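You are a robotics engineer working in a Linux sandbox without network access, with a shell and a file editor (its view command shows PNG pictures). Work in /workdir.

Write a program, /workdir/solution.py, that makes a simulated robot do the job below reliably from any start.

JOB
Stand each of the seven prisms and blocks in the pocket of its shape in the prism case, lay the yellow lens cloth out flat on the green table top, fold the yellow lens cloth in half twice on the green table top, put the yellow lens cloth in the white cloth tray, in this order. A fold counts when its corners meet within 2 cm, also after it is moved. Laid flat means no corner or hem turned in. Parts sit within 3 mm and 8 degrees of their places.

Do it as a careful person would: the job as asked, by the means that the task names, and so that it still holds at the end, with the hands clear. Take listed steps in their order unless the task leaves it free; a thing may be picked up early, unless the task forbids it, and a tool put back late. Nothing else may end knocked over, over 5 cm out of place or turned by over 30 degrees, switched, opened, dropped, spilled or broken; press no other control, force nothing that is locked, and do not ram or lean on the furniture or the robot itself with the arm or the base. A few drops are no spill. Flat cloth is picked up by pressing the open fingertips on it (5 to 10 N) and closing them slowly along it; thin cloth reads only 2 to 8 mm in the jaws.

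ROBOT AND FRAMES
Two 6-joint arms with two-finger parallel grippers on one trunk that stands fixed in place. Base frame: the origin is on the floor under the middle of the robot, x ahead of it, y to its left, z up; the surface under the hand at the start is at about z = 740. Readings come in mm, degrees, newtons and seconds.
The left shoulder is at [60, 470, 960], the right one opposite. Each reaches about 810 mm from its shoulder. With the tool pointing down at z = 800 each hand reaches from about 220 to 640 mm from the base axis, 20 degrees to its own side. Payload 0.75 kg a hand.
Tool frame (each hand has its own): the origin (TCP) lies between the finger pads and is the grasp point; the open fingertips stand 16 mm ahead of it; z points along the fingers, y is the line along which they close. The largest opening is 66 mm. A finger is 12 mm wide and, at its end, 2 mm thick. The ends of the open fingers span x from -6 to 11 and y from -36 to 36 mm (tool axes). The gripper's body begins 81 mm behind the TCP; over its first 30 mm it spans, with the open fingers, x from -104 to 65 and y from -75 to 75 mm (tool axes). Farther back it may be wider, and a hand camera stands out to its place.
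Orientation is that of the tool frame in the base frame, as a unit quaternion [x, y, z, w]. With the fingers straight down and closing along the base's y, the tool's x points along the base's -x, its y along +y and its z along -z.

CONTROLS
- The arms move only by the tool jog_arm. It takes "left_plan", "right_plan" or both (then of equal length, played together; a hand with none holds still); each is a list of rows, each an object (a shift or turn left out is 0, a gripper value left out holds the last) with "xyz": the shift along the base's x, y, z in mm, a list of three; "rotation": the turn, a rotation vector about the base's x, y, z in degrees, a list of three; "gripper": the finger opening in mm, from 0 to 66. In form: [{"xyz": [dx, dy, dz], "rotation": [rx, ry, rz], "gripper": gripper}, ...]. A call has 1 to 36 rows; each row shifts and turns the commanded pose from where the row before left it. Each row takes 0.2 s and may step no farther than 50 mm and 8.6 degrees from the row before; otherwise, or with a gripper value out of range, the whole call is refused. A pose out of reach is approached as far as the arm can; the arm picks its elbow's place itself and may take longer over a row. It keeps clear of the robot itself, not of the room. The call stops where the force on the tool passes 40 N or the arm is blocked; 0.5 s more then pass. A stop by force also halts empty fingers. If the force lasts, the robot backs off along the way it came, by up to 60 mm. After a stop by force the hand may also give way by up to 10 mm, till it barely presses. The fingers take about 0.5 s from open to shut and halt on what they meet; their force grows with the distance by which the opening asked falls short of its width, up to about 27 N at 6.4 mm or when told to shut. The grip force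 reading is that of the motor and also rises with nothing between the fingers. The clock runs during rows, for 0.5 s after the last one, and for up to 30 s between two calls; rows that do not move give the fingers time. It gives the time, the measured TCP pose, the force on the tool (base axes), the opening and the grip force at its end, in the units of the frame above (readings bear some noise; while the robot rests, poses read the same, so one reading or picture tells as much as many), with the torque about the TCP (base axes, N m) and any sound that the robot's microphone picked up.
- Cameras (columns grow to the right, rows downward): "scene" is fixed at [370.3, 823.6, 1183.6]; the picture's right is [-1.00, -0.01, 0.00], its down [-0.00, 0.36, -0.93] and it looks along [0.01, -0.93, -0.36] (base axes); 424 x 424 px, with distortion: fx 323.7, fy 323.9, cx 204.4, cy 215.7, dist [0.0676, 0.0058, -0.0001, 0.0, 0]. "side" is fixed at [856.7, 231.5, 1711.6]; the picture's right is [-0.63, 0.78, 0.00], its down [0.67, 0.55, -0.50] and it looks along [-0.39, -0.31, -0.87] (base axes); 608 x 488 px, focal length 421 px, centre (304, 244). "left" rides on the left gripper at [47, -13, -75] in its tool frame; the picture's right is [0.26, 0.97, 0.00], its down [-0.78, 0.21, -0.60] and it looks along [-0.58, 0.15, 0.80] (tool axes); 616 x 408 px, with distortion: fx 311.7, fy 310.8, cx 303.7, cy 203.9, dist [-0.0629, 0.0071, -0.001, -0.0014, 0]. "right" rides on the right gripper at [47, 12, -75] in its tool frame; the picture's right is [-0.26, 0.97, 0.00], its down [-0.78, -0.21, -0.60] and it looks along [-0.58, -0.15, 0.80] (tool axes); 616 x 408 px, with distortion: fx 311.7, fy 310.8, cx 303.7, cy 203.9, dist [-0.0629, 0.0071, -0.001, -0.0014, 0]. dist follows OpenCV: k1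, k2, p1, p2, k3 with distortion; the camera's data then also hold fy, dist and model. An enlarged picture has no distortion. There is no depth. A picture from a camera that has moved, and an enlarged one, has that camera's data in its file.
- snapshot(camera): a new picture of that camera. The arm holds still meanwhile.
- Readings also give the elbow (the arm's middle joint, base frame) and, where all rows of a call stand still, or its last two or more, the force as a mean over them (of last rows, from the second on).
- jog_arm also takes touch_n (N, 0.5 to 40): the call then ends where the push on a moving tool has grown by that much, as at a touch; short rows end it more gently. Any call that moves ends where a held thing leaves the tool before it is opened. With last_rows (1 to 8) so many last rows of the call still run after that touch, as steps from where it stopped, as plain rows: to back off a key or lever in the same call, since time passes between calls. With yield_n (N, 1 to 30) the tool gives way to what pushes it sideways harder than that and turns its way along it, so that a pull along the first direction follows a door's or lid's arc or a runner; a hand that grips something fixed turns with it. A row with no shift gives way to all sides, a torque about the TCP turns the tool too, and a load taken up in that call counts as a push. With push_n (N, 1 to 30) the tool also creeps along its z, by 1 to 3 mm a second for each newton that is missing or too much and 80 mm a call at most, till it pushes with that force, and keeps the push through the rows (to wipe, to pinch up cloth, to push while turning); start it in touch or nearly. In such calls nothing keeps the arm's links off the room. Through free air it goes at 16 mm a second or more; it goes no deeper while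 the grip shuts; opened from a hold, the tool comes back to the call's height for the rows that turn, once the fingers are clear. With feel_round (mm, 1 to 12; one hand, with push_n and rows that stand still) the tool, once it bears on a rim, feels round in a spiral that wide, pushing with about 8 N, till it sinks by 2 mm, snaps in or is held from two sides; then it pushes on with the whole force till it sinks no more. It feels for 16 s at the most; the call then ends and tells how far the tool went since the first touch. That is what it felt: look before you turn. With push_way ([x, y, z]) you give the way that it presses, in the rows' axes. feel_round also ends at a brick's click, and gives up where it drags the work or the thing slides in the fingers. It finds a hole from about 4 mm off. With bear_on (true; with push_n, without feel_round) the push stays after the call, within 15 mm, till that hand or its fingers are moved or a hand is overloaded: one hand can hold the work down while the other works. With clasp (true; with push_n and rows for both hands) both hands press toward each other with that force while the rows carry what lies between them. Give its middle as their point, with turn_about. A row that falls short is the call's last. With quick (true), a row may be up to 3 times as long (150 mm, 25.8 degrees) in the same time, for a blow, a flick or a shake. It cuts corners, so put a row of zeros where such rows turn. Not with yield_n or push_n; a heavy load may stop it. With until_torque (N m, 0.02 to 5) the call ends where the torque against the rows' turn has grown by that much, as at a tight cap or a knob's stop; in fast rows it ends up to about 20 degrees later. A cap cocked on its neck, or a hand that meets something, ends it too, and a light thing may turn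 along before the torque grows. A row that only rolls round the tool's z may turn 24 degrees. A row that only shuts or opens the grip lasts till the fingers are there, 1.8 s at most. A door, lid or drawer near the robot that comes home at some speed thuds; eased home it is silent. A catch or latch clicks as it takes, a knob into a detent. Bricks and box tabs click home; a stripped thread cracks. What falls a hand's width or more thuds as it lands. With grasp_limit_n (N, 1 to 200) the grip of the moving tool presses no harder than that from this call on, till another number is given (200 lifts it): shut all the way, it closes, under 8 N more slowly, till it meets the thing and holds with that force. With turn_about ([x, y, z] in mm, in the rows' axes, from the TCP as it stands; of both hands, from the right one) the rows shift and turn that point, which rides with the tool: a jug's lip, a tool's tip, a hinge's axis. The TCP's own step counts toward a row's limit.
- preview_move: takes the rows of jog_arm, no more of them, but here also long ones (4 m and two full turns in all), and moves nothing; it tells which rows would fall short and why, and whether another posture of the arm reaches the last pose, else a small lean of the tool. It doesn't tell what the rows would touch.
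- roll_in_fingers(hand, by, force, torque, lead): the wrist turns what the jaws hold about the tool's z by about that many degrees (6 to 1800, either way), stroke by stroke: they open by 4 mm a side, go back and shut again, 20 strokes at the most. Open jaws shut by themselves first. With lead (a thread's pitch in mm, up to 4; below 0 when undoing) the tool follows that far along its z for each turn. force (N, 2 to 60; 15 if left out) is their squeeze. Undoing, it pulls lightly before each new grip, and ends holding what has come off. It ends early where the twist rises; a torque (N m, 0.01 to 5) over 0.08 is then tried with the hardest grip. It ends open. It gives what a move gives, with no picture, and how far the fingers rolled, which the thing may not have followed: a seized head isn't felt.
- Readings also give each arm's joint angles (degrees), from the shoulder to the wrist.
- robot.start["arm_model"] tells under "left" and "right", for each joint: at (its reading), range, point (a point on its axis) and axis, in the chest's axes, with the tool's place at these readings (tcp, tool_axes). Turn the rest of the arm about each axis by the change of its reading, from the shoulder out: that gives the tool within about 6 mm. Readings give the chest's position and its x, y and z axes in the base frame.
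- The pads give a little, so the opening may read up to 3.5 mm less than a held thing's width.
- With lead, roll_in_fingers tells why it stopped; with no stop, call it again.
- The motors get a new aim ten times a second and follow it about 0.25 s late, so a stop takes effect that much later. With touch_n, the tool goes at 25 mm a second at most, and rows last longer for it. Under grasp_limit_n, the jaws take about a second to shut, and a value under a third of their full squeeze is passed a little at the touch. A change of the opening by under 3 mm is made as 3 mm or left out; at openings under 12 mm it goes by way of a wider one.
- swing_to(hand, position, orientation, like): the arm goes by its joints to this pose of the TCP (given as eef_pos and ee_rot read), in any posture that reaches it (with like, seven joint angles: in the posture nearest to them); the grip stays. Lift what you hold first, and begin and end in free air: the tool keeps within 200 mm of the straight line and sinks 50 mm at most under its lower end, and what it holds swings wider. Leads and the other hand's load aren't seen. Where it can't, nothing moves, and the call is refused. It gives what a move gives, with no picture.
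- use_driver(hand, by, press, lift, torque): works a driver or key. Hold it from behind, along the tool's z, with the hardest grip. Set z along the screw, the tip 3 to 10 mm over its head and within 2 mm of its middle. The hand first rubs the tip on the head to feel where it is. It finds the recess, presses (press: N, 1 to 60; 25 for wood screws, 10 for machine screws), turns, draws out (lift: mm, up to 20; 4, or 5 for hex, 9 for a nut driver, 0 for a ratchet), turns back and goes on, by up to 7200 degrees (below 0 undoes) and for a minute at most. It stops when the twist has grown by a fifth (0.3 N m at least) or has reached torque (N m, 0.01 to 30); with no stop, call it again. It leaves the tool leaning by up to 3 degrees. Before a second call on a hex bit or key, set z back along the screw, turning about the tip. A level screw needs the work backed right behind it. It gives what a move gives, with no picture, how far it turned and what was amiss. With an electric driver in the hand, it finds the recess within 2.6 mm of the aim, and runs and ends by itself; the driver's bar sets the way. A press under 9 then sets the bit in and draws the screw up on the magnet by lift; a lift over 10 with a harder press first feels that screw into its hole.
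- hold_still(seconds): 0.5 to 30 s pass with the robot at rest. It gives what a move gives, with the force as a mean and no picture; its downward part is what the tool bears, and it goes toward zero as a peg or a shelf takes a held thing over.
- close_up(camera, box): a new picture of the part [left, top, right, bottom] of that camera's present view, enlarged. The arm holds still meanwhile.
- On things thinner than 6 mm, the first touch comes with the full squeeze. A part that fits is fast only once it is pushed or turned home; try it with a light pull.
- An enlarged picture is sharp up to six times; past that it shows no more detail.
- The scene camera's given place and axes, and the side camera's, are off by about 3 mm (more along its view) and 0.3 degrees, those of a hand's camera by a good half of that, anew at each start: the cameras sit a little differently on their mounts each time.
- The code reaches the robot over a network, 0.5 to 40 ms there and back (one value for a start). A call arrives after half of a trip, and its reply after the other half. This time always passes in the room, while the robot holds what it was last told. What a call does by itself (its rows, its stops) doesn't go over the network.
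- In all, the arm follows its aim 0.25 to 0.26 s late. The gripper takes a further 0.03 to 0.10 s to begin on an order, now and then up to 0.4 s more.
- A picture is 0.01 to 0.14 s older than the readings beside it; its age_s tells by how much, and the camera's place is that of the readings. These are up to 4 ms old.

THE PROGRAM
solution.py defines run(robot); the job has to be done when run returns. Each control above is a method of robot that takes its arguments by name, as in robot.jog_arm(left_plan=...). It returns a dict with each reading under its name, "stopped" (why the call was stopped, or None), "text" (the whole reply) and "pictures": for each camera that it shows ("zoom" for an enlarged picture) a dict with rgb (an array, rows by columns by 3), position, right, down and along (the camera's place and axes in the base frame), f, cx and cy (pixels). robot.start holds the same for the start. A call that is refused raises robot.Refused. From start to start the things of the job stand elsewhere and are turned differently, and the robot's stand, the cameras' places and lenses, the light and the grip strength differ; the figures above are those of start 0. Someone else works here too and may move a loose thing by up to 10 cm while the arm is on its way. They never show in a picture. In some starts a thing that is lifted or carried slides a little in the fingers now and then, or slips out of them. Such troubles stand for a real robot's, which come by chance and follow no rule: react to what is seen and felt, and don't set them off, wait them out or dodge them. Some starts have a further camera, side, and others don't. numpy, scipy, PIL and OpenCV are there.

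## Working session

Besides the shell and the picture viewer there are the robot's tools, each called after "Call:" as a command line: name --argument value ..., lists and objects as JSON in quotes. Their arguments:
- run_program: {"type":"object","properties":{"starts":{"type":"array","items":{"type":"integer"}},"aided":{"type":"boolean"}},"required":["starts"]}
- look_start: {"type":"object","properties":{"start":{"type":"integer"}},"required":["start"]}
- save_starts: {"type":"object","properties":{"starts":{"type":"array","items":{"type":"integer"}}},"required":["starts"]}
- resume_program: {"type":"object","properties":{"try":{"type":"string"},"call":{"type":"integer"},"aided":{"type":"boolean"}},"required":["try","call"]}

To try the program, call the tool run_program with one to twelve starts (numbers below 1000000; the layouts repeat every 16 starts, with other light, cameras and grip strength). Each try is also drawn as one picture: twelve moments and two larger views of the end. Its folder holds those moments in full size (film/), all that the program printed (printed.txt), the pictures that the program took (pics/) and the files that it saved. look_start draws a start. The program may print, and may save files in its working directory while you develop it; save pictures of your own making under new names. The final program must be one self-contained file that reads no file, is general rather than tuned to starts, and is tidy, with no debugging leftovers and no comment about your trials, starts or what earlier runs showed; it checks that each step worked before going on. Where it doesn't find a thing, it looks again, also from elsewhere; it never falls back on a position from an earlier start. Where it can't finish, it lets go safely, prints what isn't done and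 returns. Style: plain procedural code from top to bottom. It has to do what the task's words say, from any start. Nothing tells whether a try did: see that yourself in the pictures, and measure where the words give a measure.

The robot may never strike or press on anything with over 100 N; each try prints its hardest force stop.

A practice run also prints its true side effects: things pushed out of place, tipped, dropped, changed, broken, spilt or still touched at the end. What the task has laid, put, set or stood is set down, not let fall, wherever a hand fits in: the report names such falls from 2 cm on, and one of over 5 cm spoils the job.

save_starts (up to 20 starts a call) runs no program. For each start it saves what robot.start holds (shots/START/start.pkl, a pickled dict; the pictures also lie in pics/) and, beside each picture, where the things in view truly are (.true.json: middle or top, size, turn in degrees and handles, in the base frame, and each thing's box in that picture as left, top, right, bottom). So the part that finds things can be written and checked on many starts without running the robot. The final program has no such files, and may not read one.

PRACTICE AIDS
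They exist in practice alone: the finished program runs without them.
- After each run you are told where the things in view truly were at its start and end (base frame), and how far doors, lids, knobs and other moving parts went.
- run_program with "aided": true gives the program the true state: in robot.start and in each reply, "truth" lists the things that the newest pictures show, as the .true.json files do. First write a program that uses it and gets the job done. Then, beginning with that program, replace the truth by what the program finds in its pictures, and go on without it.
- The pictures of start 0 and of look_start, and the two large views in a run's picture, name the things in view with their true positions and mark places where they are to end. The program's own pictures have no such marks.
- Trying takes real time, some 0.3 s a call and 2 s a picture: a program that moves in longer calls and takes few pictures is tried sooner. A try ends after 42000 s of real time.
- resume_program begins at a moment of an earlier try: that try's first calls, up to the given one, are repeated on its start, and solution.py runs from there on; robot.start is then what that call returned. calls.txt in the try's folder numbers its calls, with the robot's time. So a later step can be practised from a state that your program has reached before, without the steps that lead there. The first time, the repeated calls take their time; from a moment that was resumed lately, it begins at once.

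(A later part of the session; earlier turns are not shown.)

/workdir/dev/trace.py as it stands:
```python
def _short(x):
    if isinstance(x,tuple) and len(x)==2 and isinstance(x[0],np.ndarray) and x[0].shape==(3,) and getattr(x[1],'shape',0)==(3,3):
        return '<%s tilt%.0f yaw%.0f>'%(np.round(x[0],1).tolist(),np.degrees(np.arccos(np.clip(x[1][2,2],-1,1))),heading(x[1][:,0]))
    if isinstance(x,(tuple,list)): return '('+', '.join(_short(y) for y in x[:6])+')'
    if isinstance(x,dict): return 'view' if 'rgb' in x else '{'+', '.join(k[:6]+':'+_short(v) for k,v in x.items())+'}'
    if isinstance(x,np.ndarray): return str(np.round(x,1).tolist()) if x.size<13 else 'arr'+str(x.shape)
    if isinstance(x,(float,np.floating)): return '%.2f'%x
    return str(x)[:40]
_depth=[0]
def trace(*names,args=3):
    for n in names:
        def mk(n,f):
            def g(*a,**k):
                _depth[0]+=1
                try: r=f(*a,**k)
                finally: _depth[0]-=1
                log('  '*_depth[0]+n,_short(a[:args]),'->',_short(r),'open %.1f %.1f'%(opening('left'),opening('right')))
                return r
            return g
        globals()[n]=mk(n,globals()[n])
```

```bash
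cd /workdir; for s in 7 12 13; do echo == $s; cut -c1-200 runs/025_start$s/out.txt | grep -v "CHECKP\|corners\|calibrate"; done; python3 dev/top.py 7 260 025_start7 025_start12 025_start13
```

```text
== 7
[41 72s] [1.9 1.3 0.4 1.4 1.5 1.9 1.7 1.3 1.1 6.1 3.1 2.1 3.5 1.9 2.3 1.8 2.9 2.4]
[46 82s] tray <[382.0, -204.0, 743.0] tilt0 yaw-9> [376.0, -202.0, 752.0] -100.00
[46 82s] place <[400.0, -70.0, 740.0] tilt0 yaw0> 169.45
[51 101s] push_tray () -> True open 66.0 59.8
[53 105s] tray <[354.0, -374.0, 743.0] tilt0 yaw-9>
[56 108s] watch area 0.20 ([[542, -127, 741], [592, -215, 740], [653, -335, 741], [535, -246, 741]], 0.2, 808.0)
[56 108s] CHOSE {'right': ([651.0, -330.0], 55, 15, 3)} [([658.0, -331.0], 4)]
[64 125s] pinch () -> True open 66.0 2.0
[66 137s] trail () -> ([280.0, 50.0, 740.0], [0.8, -0.6, 0.0]) open 66.0 1.7
[67 137s] HELD {'right': (3, 103)}
[72 144s] watch area 0.39 ([[480, -60, 741], [461, -105, 741], [291, -71, 741], [373, 5, 741]], 0.42, 767.0)
[72 144s] pair cost 33.05
[72 144s] CHOSE {'left': ([289.0, 38.0], 5, 0, 18), 'right': ([527.0, -88.0], 90, 15, 21)} [([279.0, 43.0], 9), ([533.0, -88.0], 9)]
[80 158s] pinch () -> True open 1.7 2.0
[87 170s]   stretch () -> 289.40 open 1.7 2.0
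[88 178s] lay_down () -> True open 1.7 2.0
[89 178s] HELD {'left': (2, 87), 'right': (0, 34)}
[94 185s] watch area 0.49 ([[308, -218, 745], [406, -143, 761], [338, 114, 744], [392, -2, 746]], 0.52, 764.0)
[94 185s] pair cost 31.18
[94 185s] CHOSE {'left': ([264.0, 72.0], 1, 0, 24), 'right': ([415.0, -127.0], 123, 15, 8)} [([255.0, 78.0], 9), ([424.0, -129.0], 9)]
[102 195s] STOPPED jog_arm stopped in row 4 (left hand): the held thing left the tool; the commanded pose is now the measured one
[103 199s] pinch () -> False open 2.7 0.0
[108 206s] watch area 0.51 ([[311, -203, 745], [412, -136, 760], [319, 120, 742], [381, 16, 747]], 0.54, 765.0)
[108 206s] pair cost 59.81
[108 206s] CHOSE {'left': ([319.0, 106.0], -62, 0, 18), 'right': ([304.0, -217.0], 69, 0, 19)} [([320.0, 117.0], 27), ([306.0, -227.0], 3)]
[116 214s] STOPPED jog_arm stopped in row 8 (left hand): the held thing left the tool; the commanded pose is now the measured one
[117 218s] pinch () -> False open 0.0 8.2
[122 225s] watch area 0.51 ([[312, -201, 746], [412, -134, 760], [316, 120, 741], [380, 18, 746]], 0.54, 763.0)
[122 225s] pair cost 64.05
[122 225s] CHOSE {'left': ([318.0, 104.0], -68, 0, 16), 'right': ([307.0, -216.0], 72, 0, 18)} [([320.0, 115.0], 37), ([309.0, -226.0], 1)]
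[130 233s] STOPPED jog_arm stopped in row 8 (left hand): the held thing left the tool; the commanded pose is now the measured one
[131 237s] pinch () -> True open 1.0 7.1
[132 242s] lay_down () -> False open 0.7 2.0
[133 242s] HELD {'right': (0, 18)}
[137 245s] watch area 0.48 ([[455, -274, 762], [596, -83, 759], [459, 120, 745], [543, -38, 745]], 0.52, 774.0)
[137 245s] pair cost 85.19
[137 245s] CHOSE {'left': ([464.0, 104.0], -48, 15, 10), 'right': ([599.0, -90.0], 77, 40, 29)} [([463.0, 115.0], 20), ([606.0, -86.0], 50)]
[145 258s] pinch () -> True open 4.8 1.7
[153 270s]   stretch () -> 267.72 open 1.7 1.7
[154 278s] lay_down () -> True open 1.7 1.7
[155 278s] HELD {'left': (2, 15), 'right': (1, 16)}
[160 284s] watch area 0.87 ([[449, -235, 741], [219, -201, 738], [253, 80, 741], [527, 38, 742]], 0.9, 761.0)
[160 284s] cpu 13.86
== 12
[36 59s] [2.8 1.8 1.9 1.2 1.8 1.9 1.9 1.  1.8 4.6 3.2 1.6 2.5 2.6 2.6 2.2]
[41 64s] tray <[364.0, -244.0, 743.0] tilt0 yaw6> [359.0, -247.0, 752.0] -84.00
[41 64s] place <[400.0, 60.0, 740.0] tilt0 yaw0> -0.71
[44 71s] watch area 0.19 ([[552, -225, 741], [629, -269, 741], [699, -425, 741], [553, -307, 763]], 0.22, 807.0)
[44 71s] CHOSE {'right': ([706.0, -418.0], 43, 30, 9)} [([714.0, -419.0], 11)]
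[51 87s] pinch () -> True open 65.9 1.8
[53 100s] trail () -> ([280.0, 150.0, 740.0], [0.8, -0.6, 0.0]) open 65.9 1.8
[54 100s] HELD {'right': (2, 20)}
[59 108s] watch area 0.40 ([[515, -81, 743], [495, -13, 753], [301, 162, 749], [469, 36, 764]], 0.43, 776.0)
[59 108s] pair cost 51.84
[59 108s] CHOSE {'left': ([307.0, 149.0], -54, 0, 8), 'right': ([511.0, -96.0], 102, 15, 15)} [([308.0, 158.0], 20), ([519.0, -104.0], 7)]
[67 124s] pinch () -> True open 2.5 3.6
[77 139s]   stretch () -> 406.67 open 1.8 1.8
[77 139s] NO PLAN ([555.0, 263.3, 1100.0], [610.0, 263.3, 1080.0], [600.0, 263.3, 1030.0], [535.0, 263.3, 970.0], [465.0, 263.3, 905.0], [395.0, 263.3, 840.0])
[77 139s] lay_down () -> False open 1.8 1.8
[78 139s] HELD {'left': (2, 13), 'right': (0, 30)}
[83 148s] watch area 0.30 ([[500, -8, 741], [491, 146, 741], [460, 377, 741], [526, 165, 764]], 0.31, 780.0)
[83 148s] CHOSE {'right': ([508.0, 6.0], 14, 30, 10)} [([502.0, -2.0], 27)]
[86 153s] pinch () -> False open 65.9 65.9
[91 160s] watch area 0.30 ([[500, -8, 741], [491, 146, 741], [460, 377, 741], [526, 165, 764]], 0.31, 780.0)
[91 160s] CHOSE {'right': ([504.0, 8.0], 12, 30, 11)} [([497.0, 0.0], 27)]
[99 175s] pinch () -> True open 65.9 1.4
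[101 187s] trail () -> ([280.0, 150.0, 740.0], [0.8, -0.6, 0.0]) open 65.9 1.4
[102 187s] HELD {'right': (0, 5)}
[107 199s] watch area 0.36 ([[269, 151, 751], [467, -28, 754], [521, -123, 748], [427, -63, 741]], 0.39, 785.0)
[107 199s] pair cost 76.39
[107 199s] CHOSE {'left': ([365.0, 113.0], -53, 0, 7), 'right': ([528.0, -112.0], -36, 15, 11)} [([367.0, 121.0], 65), ([530.0, -121.0], 9)]
[115 212s] pinch () -> True open 8.6 1.8
[122 226s]   stretch () -> 301.09 open 1.8 1.8
[123 233s] lay_down () -> True open 1.8 1.8
[124 233s] HELD {'left': (0, 42), 'right': (2, 8)}
[129 241s] watch area 0.41 ([[274, 227, 741], [346, 53, 743], [257, -136, 745], [415, 49, 753]], 0.45, 768.0)
[129 241s] pair cost 43.78
[129 241s] CHOSE {'left': ([255.0, 218.0], -151, 15, 38), 'right': ([414.0, 52.0], 104, 30, 18)} [([244.0, 218.0], 14), ([420.0, 51.0], 9)]
[136 254s] pinch () -> True open 1.4 1.1
[142 267s]   stretch () -> 225.70 open 1.4 1.1
[143 275s] lay_down () -> True open 1.4 1.1
[144 275s] HELD {'left': (0, 30), 'right': (3, 14)}
[149 283s] watch area 0.71 ([[269, 209, 741], [483, 217, 745], [501, -58, 741], [261, -43, 759]], 0.75, 767.0)
[149 283s] cpu 13.08
== 13
[36 62s] [3.  2.5 1.7 1.9 2.9 2.7 1.9 2.1 1.5 6.2 5.1 1.7 1.1 2.4 3.3 2.2]
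[41 68s] tray <[366.0, -218.0, 743.0] tilt0 yaw6> [368.0, -220.0, 752.0] -85.00
[41 68s] place <[415.0, 75.0, 740.0] tilt0 yaw5> -0.68
[44 74s] watch area 0.20 ([[575, -217, 741], [640, -278, 741], [683, -424, 741], [572, -355, 741]], 0.22, 795.0)
[44 74s] CHOSE {'right': ([683.0, -412.0], 20, 15, 4)} [([692.0, -415.0], 9)]
[51 90s] pinch () -> True open 65.9 5.5
[52 90s] STOPPED jog_arm stopped in row 5 (right hand): the held thing left the tool; the commanded pose is now the measured one
[52 92s] trail () -> False open 65.9 0.0
[53 92s] HELD {}
[58 99s] watch area 0.18 ([[575, -217, 741], [642, -279, 741], [690, -424, 741], [573, -360, 741]], 0.23, 794.0)
[58 99s] CHOSE {'right': ([680.0, -406.0], 30, 15, 4)} [([689.0, -408.0], 4)]
[66 114s] pinch () -> False open 65.9 0.0
[71 122s] watch area 0.19 ([[575, -217, 741], [644, -284, 741], [690, -421, 741], [570, -370, 741]], 0.24, 792.0)
[71 122s] CHOSE {'right': ([581.0, -192.0], 32, 15, 0)} [([578.0, -187.0], 12)]
[79 137s] pinch () -> False open 65.9 0.0
[84 144s] watch area 0.18 ([[588, -217, 741], [645, -286, 741], [690, -421, 741], [570, -369, 741]], 0.24, 790.0)
[84 144s] CHOSE {'right': ([602.0, -196.0], 11, 15, 1)} [([601.0, -191.0], 17)]
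[91 162s] pinch () -> True open 65.9 2.7
[93 170s] STOPPED jog_arm stopped in row 16 (right hand): the held thing left the tool; the commanded pose is now the measured one
[93 174s] trail () -> False open 65.9 0.0
[94 174s] HELD {}
[99 180s] watch area 0.37 ([[304, 141, 772], [519, -27, 758], [551, -110, 741], [443, 48, 741]], 0.41, 772.0)
[99 180s] pair cost 45.06
[99 180s] CHOSE {'left': ([313.0, 155.0], -18, 0, 14), 'right': ([543.0, 11.0], 49, 30, 34)} [([307.0, 163.0], 12), ([554.0, 13.0], 17)]
[107 189s] STOPPED jog_arm stopped in row 7 (right hand): the held thing left the tool; the commanded pose is now the measured one
[108 197s] pinch () -> False open 2.0 0.0
[113 204s] watch area 0.39 ([[298, 139, 741], [527, -30, 756], [551, -115, 741], [444, 48, 741]], 0.43, 769.0)
[113 204s] pair cost 55.88
[113 204s] CHOSE {'left': ([310.0, 139.0], -56, 0, 18), 'right': ([548.0, 10.0], 51, 30, 36)} [([300.0, 143.0], 20), ([559.0, 13.0], 18)]
[121 220s] pinch () -> True open 1.6 2.7
[125 229s]   stretch () -> 267.45 open 1.6 2.0
[126 236s] lay_down () -> True open 1.6 2.0
[127 236s] HELD {'left': (0, 13), 'right': (1, 12)}
[132 247s] watch area 0.73 ([[263, 194, 753], [288, -86, 741], [538, -7, 755], [428, 256, 741]], 0.76, 764.0)
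[132 247s] cpu 9.97
```

View /workdir/v/a.png

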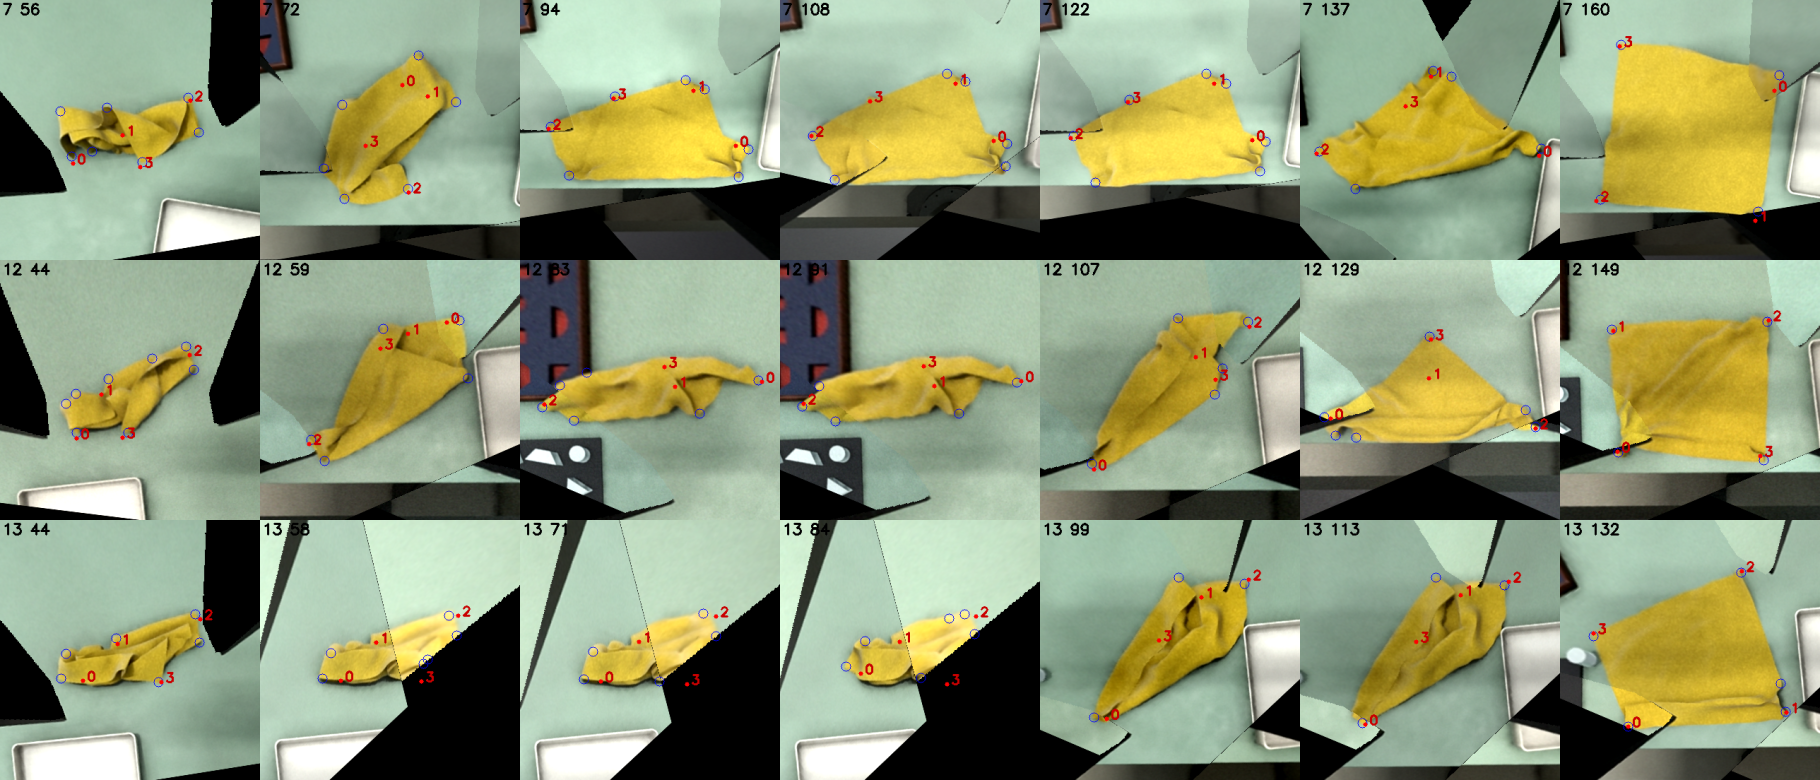

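```bash
cd /workdir && ls && wc -l src/*.py dev/*.py && cat dev/mk.sh && cat src/10_arm.py src/20_move.py
```

```text
__pycache__
dev
pics
runs
shots
solution.py
src
start0
v
   204 src/10_arm.py
   192 src/20_move.py
   133 src/30_see.py
   171 src/40_case.py
    76 src/45_calibrate.py
   209 src/50_prisms.py
   449 src/60_handle.py
   130 src/70_cloth.py
   250 src/80_fold.py
    14 src/90_start.py
     1 dev/_blob.py
     3 dev/blob.py
    69 dev/casefit.py
    31 dev/cl.py
     9 dev/cv.py
    20 dev/e1.py
    21 dev/e10.py
    13 dev/e11.py
    37 dev/e12.py
    32 dev/e13.py
    22 dev/e2.py
    54 dev/e20.py
    32 dev/e21.py
    11 dev/e22.py
    49 dev/e23.py
    13 dev/e3.py
    46 dev/e4.py
    27 dev/e5.py
    12 dev/e6.py
    49 dev/e7.py
    18 dev/e8.py
    23 dev/e9.py
    11 dev/fine.py
    11 dev/fine2.py
    12 dev/fine3.py
    36 dev/fric.py
     8 dev/fric2.py
    26 dev/fric3.py
    17 dev/fric4.py
    49 dev/hooks.py
    42 dev/kin.py
    47 dev/lib0.py
    56 dev/lib1.py
    13 dev/map.py
    22 dev/off.py
    38 dev/pin.py
    14 dev/rect.py
    11 dev/sheet.py
     9 dev/t1.py
    11 dev/t10.py
    23 dev/t11.py
    13 dev/t12.py
     4 dev/t13.py
    15 dev/t2.py
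     8 dev/t3.py
    15 dev/t4.py
    14 dev/t5.py
    16 dev/t6.py
    10 dev/t7.py
     4 dev/t8.py
    14 dev/t9.py
    25 dev/top.py
    13 dev/tr_prism.py
    20 dev/trace.py
  3047 total
#!/bin/bash
cd /workdir; cat src/*.py dev/hooks.py dev/trace.py "$@" > solution.py; python3 -m py_compile solution.py
"""Stand seven prisms in their case, then spread a lens cloth, fold it twice and put it in its tray.

All lengths are in mm and all angles in degrees. A pose is a pair (position, rotation matrix).
"""
import itertools

import cv2
import numpy as np
from scipy import ndimage
from scipy.optimize import least_squares, linear_sum_assignment
from scipy.spatial import cKDTree
from scipy.spatial.transform import Rotation

HANDS = ("left", "right")
TABLE_Z = 740.0
UP = np.array([0.0, 0.0, 1.0])

# What the program knows at the moment: the robot, its last readings, and a record for each arm.
world = {}


# ---------------------------------------------------------------- geometry

def unit(v):
    v = np.asarray(v, float)
    return v / (np.linalg.norm(v, axis=-1, keepdims=True) + 1e-12)


def turn(axis, angle):
    """Rotation matrix about the base axis 0, 1 or 2."""
    c, s = np.cos(np.radians(angle)), np.sin(np.radians(angle))
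    i, j = (axis + 1) % 3, (axis + 2) % 3
    R = np.eye(3)
    R[i, i] = R[j, j] = c
    R[j, i], R[i, j] = s, -s
    return R


def to_matrix(rotvec):
    return cv2.Rodrigues(np.radians(np.asarray(rotvec, float)))[0]


def to_rotvec(R):
    return Rotation.from_matrix(R).as_rotvec(degrees=True)


def heading(v):
    return float(np.degrees(np.arctan2(v[1], v[0])))


def bearing(angle):
    return np.array([np.cos(np.radians(angle)), np.sin(np.radians(angle)), 0.0])


def wrap(angle, period=360.0):
    return (angle + period / 2) % period - period / 2


def lifted(xy, z):
    return np.array([xy[0], xy[1], z], float)


def pointing(yaw, lean=0.0):
    """Fingers down, leaning by `lean` toward the heading `yaw`, and closing across that heading."""
    return turn(2, yaw) @ turn(1, 180.0 - lean)


def compose(a, b):
    return a[0] + a[1] @ b[0], a[1] @ b[1]


def inverse(a):
    return -a[1].T @ a[0], a[1].T


def apply(pose, points):
    return np.asarray(points, float) @ pose[1].T + pose[0]


def blend(a, b, t):
    return a[0] + t * (b[0] - a[0]), to_matrix(t * to_rotvec(b[1] @ a[1].T)) @ a[1]


def gap(a, b):
    """Distance and angle between two poses."""
    return float(np.linalg.norm(a[0] - b[0])), float(np.linalg.norm(to_rotvec(a[1] @ b[1].T)))


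# ---------------------------------------------------------------- the arms' kinematics

UPPER_ARM, ELBOW_SET, FOREARM, HAND_LENGTH = 305.9, 11.22, 299.9, 199.8
JOINTS = [0, 1, 3, 4, 5, 6]
JOINT_LOW = np.array([-175.0, -104.0, 25.0, -175.0, -105.0, -175.0])
JOINT_HIGH = np.array([175.0, 70.0, 178.0, 175.0, 126.0, 175.0])
SENSE = {"left": np.array([-1, 1, 1, -1, 1, -1.0]), "right": np.ones(6)}
TOOL_AXES = turn(1, 90.0)


def chain(hand, q):
    """Tool pose, elbow and wrist of the ideal arm at the joint angles q."""
    q = q * SENSE[hand]
    waist = turn(2, q[0])
    elbow = world[hand]["shoulder"] + waist @ turn(1, q[1] + ELBOW_SET)[:, 2] * UPPER_ARM
    forearm = waist @ turn(1, q[1] + q[2] - 90.0)
    wrist = elbow + forearm[:, 0] * FOREARM
    R = forearm @ turn(0, q[3]) @ turn(1, q[4]) @ turn(0, q[5]) @ TOOL_AXES
    return (wrist + R[:, 2] * HAND_LENGTH, R), elbow, wrist


def ideal_joints(hand, pose, near):
    """Joint angles of the ideal arm for a pose, with the wrist's posture nearest to `near`; None beyond reach."""
    d = pose[0] - pose[1][:, 2] * HAND_LENGTH - world[hand]["shoulder"]
    span, rise = np.linalg.norm(d), np.degrees(np.arctan2(d[2], np.hypot(d[0], d[1])))
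    if not 60.0 < span < UPPER_ARM + FOREARM - 0.5:
        return None
    at_shoulder = np.degrees(np.arccos((UPPER_ARM ** 2 + span ** 2 - FOREARM ** 2) / (2 * UPPER_ARM * span)))
    at_wrist = np.degrees(np.arccos((FOREARM ** 2 + span ** 2 - UPPER_ARM ** 2) / (2 * FOREARM * span)))
    waist, shoulder, pitch = heading(d), 90.0 - rise - at_shoulder - ELBOW_SET, at_wrist - rise
    W = (turn(2, waist) @ turn(1, pitch)).T @ pose[1] @ TOOL_AXES.T
    bend = np.degrees(np.arccos(np.clip(W[0, 0], -1, 1)))
    roll, spin = heading([-W[2, 0], W[1, 0]]), heading([W[0, 2], W[0, 1]])
    options = [np.array([waist, shoulder, pitch + 90.0 - shoulder, *w]) * SENSE[hand]
               for w in ((roll, bend, spin), (wrap(roll + 180.0), -bend, wrap(spin + 180.0)))]
    return min(options, key=lambda q: np.abs(q - near)[3:5].sum())


def gravity_load(hand, q):
    """Rough torque of the arm's weight on each joint, in N m."""
    (_, R), elbow, wrist = chain(hand, q)
    shoulder, waist = world[hand]["shoulder"], q[0] * SENSE[hand][0]
    out, along = bearing(waist), unit(wrist - elbow)
    hand_centre = wrist + 90.0 * R[:, 2] - 15.0 * R[:, 0]
    moment = np.cross(hand_centre - wrist, -UP) * 0.009
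    pitch_axis = to_matrix(along * q[3] * SENSE[hand][3]) @ bearing(waist + 90.0)
    at_elbow = ((hand_centre - elbow) * 0.009 + (wrist - elbow) * 0.0035) @ out
    at_shoulder = at_elbow + (elbow - shoulder) @ out * 0.020
    return np.array([0.0, at_shoulder, at_elbow, moment @ along, moment @ pitch_axis, moment @ R[:, 2]]) * SENSE[hand]


# The calibration of an arm: joint zeros, joint flex, shift and tilt of its foot, shift and tilt of its camera.
ZEROS, FLEX, FOOT_SHIFT, FOOT_TILT, LENS_SHIFT, LENS_TILT = (
    slice(0, 6), slice(6, 12), slice(12, 15), slice(15, 18), slice(18, 21), slice(21, 24))
CALIBRATION_SPREAD = np.array([1.0, 0.8, 0.8, 3.0, 2.0, 3.0] + [0.01, 0.06, 0.1, 0.5, 0.5, 0.01]
                              + [1.0] * 3 + [0.3] * 3 + [2.0] * 3 + [0.2] * 3)


def foot_pose(hand, calibration):
    R, shoulder = to_matrix(calibration[FOOT_TILT]), world[hand]["shoulder"]
    return shoulder - R @ shoulder + calibration[FOOT_SHIFT], R


def tool_at(hand, q, calibration=None, load=None):
    """Where the tool truly is when the joints read q."""
    c = world[hand]["calibration"] if calibration is None else calibration
    load = gravity_load(hand, q) if load is None else load
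    return compose(foot_pose(hand, c), chain(hand, q + c[ZEROS] + c[FLEX] * load)[0])


def camera_mount(hand, calibration=None):
    c = world[hand]["calibration"] if calibration is None else calibration
    position, R = world[hand]["mount"]
    return position + c[LENS_SHIFT], to_matrix(c[LENS_TILT]) @ R


def joints_for(hand, pose, near=None, margin=2.0):
    """Joint readings that truly bring the tool to a pose; None if it is out of reach."""
    c = world[hand]["calibration"]
    near = world[hand]["q"] if near is None else near
    q = ideal_joints(hand, compose(inverse(foot_pose(hand, c)), pose), near + c[ZEROS])
    if q is None:
        return None
    q = q - c[ZEROS] - c[FLEX] * gravity_load(hand, q - c[ZEROS])
    room = np.array([1.0, 1.0, 4.0, 3.0, 2.0, 3.0]) * margin
    return q if np.all((q > JOINT_LOW + room) & (q < JOINT_HIGH - room)) else None


def posture_for(hand, pose, margin=2.0):
    """Joints for a pose with the wrist bent the usual way and clear of its straight position; else None."""
    q = joints_for(hand, pose, np.array([0.0, 0.0, 0.0, 0.0, 90.0, 0.0]), margin)
    return q if q is not None and q[4] > 14.0 and abs(q[3]) < 110.0 else None


def tool(hand):
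    return tool_at(hand, world[hand]["q"])


def opening(hand):
    return world["readings"][hand + "_opening"]


def read_joints(hand, readings):
    """Joint angles, sharpened with the finer readings of the elbow and the tool."""
    q = np.array(readings[hand + "_joint angles"], float)[JOINTS]
    R = Rotation.from_quat(readings[hand + "_ee_rot"]).as_matrix()

    def misfit(x):
        (position, axes), elbow, _ = chain(hand, x)
        twist = axes @ R.T
        return np.r_[(x - q) / 0.04, (position - readings[hand + "_eef_pos"]) / 0.15,
                     (elbow - readings[hand + "_elbow"]) / 0.2, (twist - twist.T)[[2, 0, 1], [1, 2, 0]] / 0.0016]

    r = misfit(q)
    slope = np.array([(misfit(q + 0.01 * e) - r) / 0.01 for e in np.eye(6)]).T
    return q - np.linalg.lstsq(slope, r, rcond=None)[0]


# ---------------------------------------------------------------- moving the arms

# A joint rests short of its command: its weight sags it, and friction holds it anywhere in a band.
# An arm's "slack" tells where in that band each joint is, from -1 to 1.
SAG = np.array([0.0, 0.17, 0.125, 0.5, 0.6, 0.0])
BAND = np.array([0.15, 0.50, 0.48, 0.12, 0.20, 0.15])
BAND_PER_LOAD = np.array([0.0, 0.09, 0.0, 0.0, 0.0, 0.0])


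def friction_band(hand, q):
    return BAND + BAND_PER_LOAD * np.abs(gravity_load(hand, q))


def command_for(hand, q, slack):
    return q - SAG * gravity_load(hand, q) + slack * friction_band(hand, q)


def take_readings(reply, commands=None):
    """Note a reply; `commands` holds the last joint command of each hand that was moved."""
    world["readings"] = reply
    for hand in HANDS:
        arm = world[hand]
        q = read_joints(hand, reply)
        if commands and hand in commands:
            command = q if reply["stopped"] else commands[hand]
            slack = (command - command_for(hand, q, 0.0)) / friction_band(hand, q)
            arm["slack"] = np.clip(slack, -1.0, 1.0)
        arm["q"] = q
    return reply


def rows_along(hand, path):
    """The rows that lead the joints through `path`, and the last joint command."""
    arm = world[hand]
    q, slack = arm["q"], arm["slack"]
    command = command_for(hand, q, slack)
    pose, rows = chain(hand, command)[0], []
    for target in path:
        moving = np.abs(target - q) > 0.03
        slack, q = np.where(moving, np.sign(target - q), slack), np.where(moving, target, q)
        command = command_for(hand, target, slack)
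        ahead = chain(hand, command)[0]
        rows.append({"xyz": ahead[0] - pose[0], "rotation": to_rotvec(ahead[1] @ pose[1].T)})
        pose = ahead
    return rows, command


def within_row_limits(rows):
    """Carry what exceeds a row's limits over to the next row."""
    shift, twist, result = np.zeros(3), np.eye(3), []
    for row in rows:
        shift, twist = shift + row["xyz"], to_matrix(row["rotation"]) @ twist
        step = shift * min(1.0, 49.0 / (np.linalg.norm(shift) + 1e-9))
        rotvec = to_rotvec(twist)
        rotvec *= min(1.0, 8.5 / (np.linalg.norm(rotvec) + 1e-9))
        shift, twist = shift - step, twist @ to_matrix(-rotvec)
        result.append(dict(row, xyz=step.tolist(), rotation=rotvec.tolist()))
    return result


def follow(paths, grips=None, **options):
    """Lead one or both hands through joint paths of equal length; `grips` gives openings row by row."""
    count = len(next(iter(paths.values())))
    for first in range(0, count, 36):
        plans, commands = {}, {}
        for hand, path in paths.items():
            rows, commands[hand] = rows_along(hand, path[first:first + 36])
            for row, grip in zip(rows, (grips or {}).get(hand, [])[first:first + 36]):
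                row["gripper"] = float(np.clip(grip, 0.0, 66.0))
            plans[hand + "_plan"] = within_row_limits(rows)
        reply = take_readings(world["robot"].jog_arm(**plans, **options), commands)
        if reply["stopped"]:
            return False
    return True


def pace(tracks, speed):
    """Rows for dense joint tracks of equal length: at most `speed` mm a row, easing in and out."""
    effort = 0.0
    for hand, track in tracks.items():
        poses = [chain(hand, q)[0] for q in track]
        steps = np.array([gap(a, b) for a, b in zip(poses, poses[1:])])
        swing = np.abs(np.diff(track, axis=0)).max(axis=1)
        effort = np.maximum(effort, np.max([steps[:, 0] / speed, steps[:, 1] / 7.0, swing / 12.0], axis=0))
    marks = np.r_[0.0, np.cumsum(effort + 1e-9)]
    count = int(np.ceil(marks[-1])) + (2 if marks[-1] > 1.0 else 1 if marks[-1] > 0.3 else 0)
    weights = np.minimum(np.minimum(np.arange(1, count + 1) / 2.0, np.arange(count, 0, -1) / 2.5), 1.0)
    at = np.cumsum(weights) / weights.sum() * marks[-1]
    return {hand: np.array([np.interp(at, marks, joint) for joint in np.array(track).T]).T
            for hand, track in tracks.items()}


def straight_track(hand, poses, q=None, steps=8):
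    """Joints along straight lines through `poses`, from q on; None where the arm cannot follow them."""
    track = [world[hand]["q"] if q is None else q]
    for goal in poses:
        origin = tool_at(hand, track[-1])
        for t in np.arange(1, steps + 1) / steps:
            ahead = joints_for(hand, blend(origin, goal, t), track[-1], margin=0.5)
            if ahead is None or np.abs(ahead - track[-1]).max() > 60.0:
                return None
            track.append(ahead)
    return np.array(track)


def move(goals, speed=30.0, grips=None, **options):
    """Move hands in straight lines through their lists of poses. Tells whether they got through."""
    tracks = {hand: straight_track(hand, poses) for hand, poses in goals.items()}
    if any(track is None for track in tracks.values()):
        return False
    return follow(pace(tracks, speed), {hand: [grip] for hand, grip in (grips or {}).items()}, **options)


def settle(goals, tolerance=1.0, tries=3):
    """Bring hands to their poses, correcting until they are within `tolerance`."""
    for _ in range(tries):
        off = {hand: [pose] for hand, pose in goals.items()
               if np.max(np.array(gap(tool(hand), pose)) / [1.0, 0.6]) > tolerance}
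        if not off or not move(off, speed=15.0):
            break
    return all(gap(tool(hand), pose)[0] < 3.0 * tolerance for hand, pose in goals.items())


def set_grips(grips, rows=1, **options):
    """Open or shut fingers, evenly over some rows, with the arms at rest."""
    plans = {hand + "_plan": [{"gripper": float(np.clip(g, 0.0, 66.0))}
                              for g in np.linspace(opening(hand), grip, rows + 1)[1:]]
             for hand, grip in grips.items()}
    return take_readings(world["robot"].jog_arm(**plans, **options))


# A finger's sections in the tool frame: z, least and greatest x, and its inner and outer y from the pad.
FINGER = np.array([[-75.0, -25, 23, 5, 28], [-51, -36, 27, 4, 28], [-34, -29, 13, 3, 24], [16, -7, 5.5, 0, 2.5]])
# The rest of the hand as boxes (middle and half size): rail, camera, housing and wrist.
BODY = np.array([[[0, 0, -95], [33, 77, 16]], [[42, 0, -89], [23, 25, 11]],
                 [[-75, 0, -118], [40, 27, 22]], [[0, 0, -175], [42, 45, 65]]], float)


def box_corners(centre, half):
    return np.asarray(centre, float) + np.array(list(itertools.product((-1, 1), repeat=3))) * half


def finger_corners(section, gape, side):
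    z, x_low, x_high, y_in, y_out = section
    return np.array([[x, side * (gape / 2 + y), z] for x in (x_low, x_high) for y in (y_in, y_out)])


BODY_CORNERS = np.concatenate([box_corners(*box) for box in BODY])


def lowest_point(pose, gape=66.0, load=()):
    """Height of the lowest point of the hand and of the points `load` (tool frame) that it carries."""
    fingers = [finger_corners(section, gape, side) for section in FINGER for side in (-1, 1)]
    return apply(pose, np.concatenate([BODY_CORNERS, *fingers, np.reshape(load, (-1, 3))]))[:, 2].min()


def clearance(pose, gape, points):
    """Distance from the hand, with the space between its fingers, to the nearest of some points."""
    local = apply(inverse(pose), np.reshape(points, (-1, 3)))
    x, y, z = local.T
    x_low, x_high, _, y_out = (np.interp(z, FINGER[:, 0], column) for column in FINGER[:, 1:].T)
    beyond = [np.c_[np.maximum(x_low - x, x - x_high), np.abs(y) - gape / 2 - y_out, np.abs(z + 30.0) - 46.0]]
    beyond += [np.abs(local - middle) - half for middle, half in BODY]
    return min(np.linalg.norm(part.clip(0), axis=1).min(initial=np.inf) for part in beyond)


def swing_track(hand, goal, floor, load):
    """Joints from here to the joints `goal`, arched to keep the hand above `floor`; a load is kept at that height."""
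    track = np.linspace(world[hand]["q"], goal, 25)
    ends = [lowest_point(tool_at(hand, q), load=load) for q in track[[0, -1]]]
    for k, way in enumerate(track[1:-1], 1):
        least = min(floor, ends[0] + 25.0 * k, ends[1] + 25.0 * (24 - k))
        most = max(floor, ends[0] - 10.0 * k, ends[1] - 10.0 * (24 - k)) if len(load) else np.inf
        for _ in range(6):
            pose = tool_at(hand, way)
            height = lowest_point(pose, load=load)
            lack = np.clip(height, least, most) - height
            if abs(lack) < 1.0:
                break
            way[1] -= np.degrees(lack / max(np.linalg.norm((pose[0] - world[hand]["shoulder"])[:2]), 250.0))
    return track


def swing(hand, goal, floor=TABLE_Z + 70.0, speed=45.0, grip=None, load=()):
    """Take a hand through free air to the joints `goal`. Tells whether it arrived."""
    for _ in range(2):
        follow(pace({hand: swing_track(hand, goal, floor, load)}, speed), None if grip is None else {hand: [grip]})
        if gap(tool(hand), tool_at(hand, goal))[0] < 15.0 and np.abs(world[hand]["q"] - goal).max() < 25.0:
            return True
    return False
```

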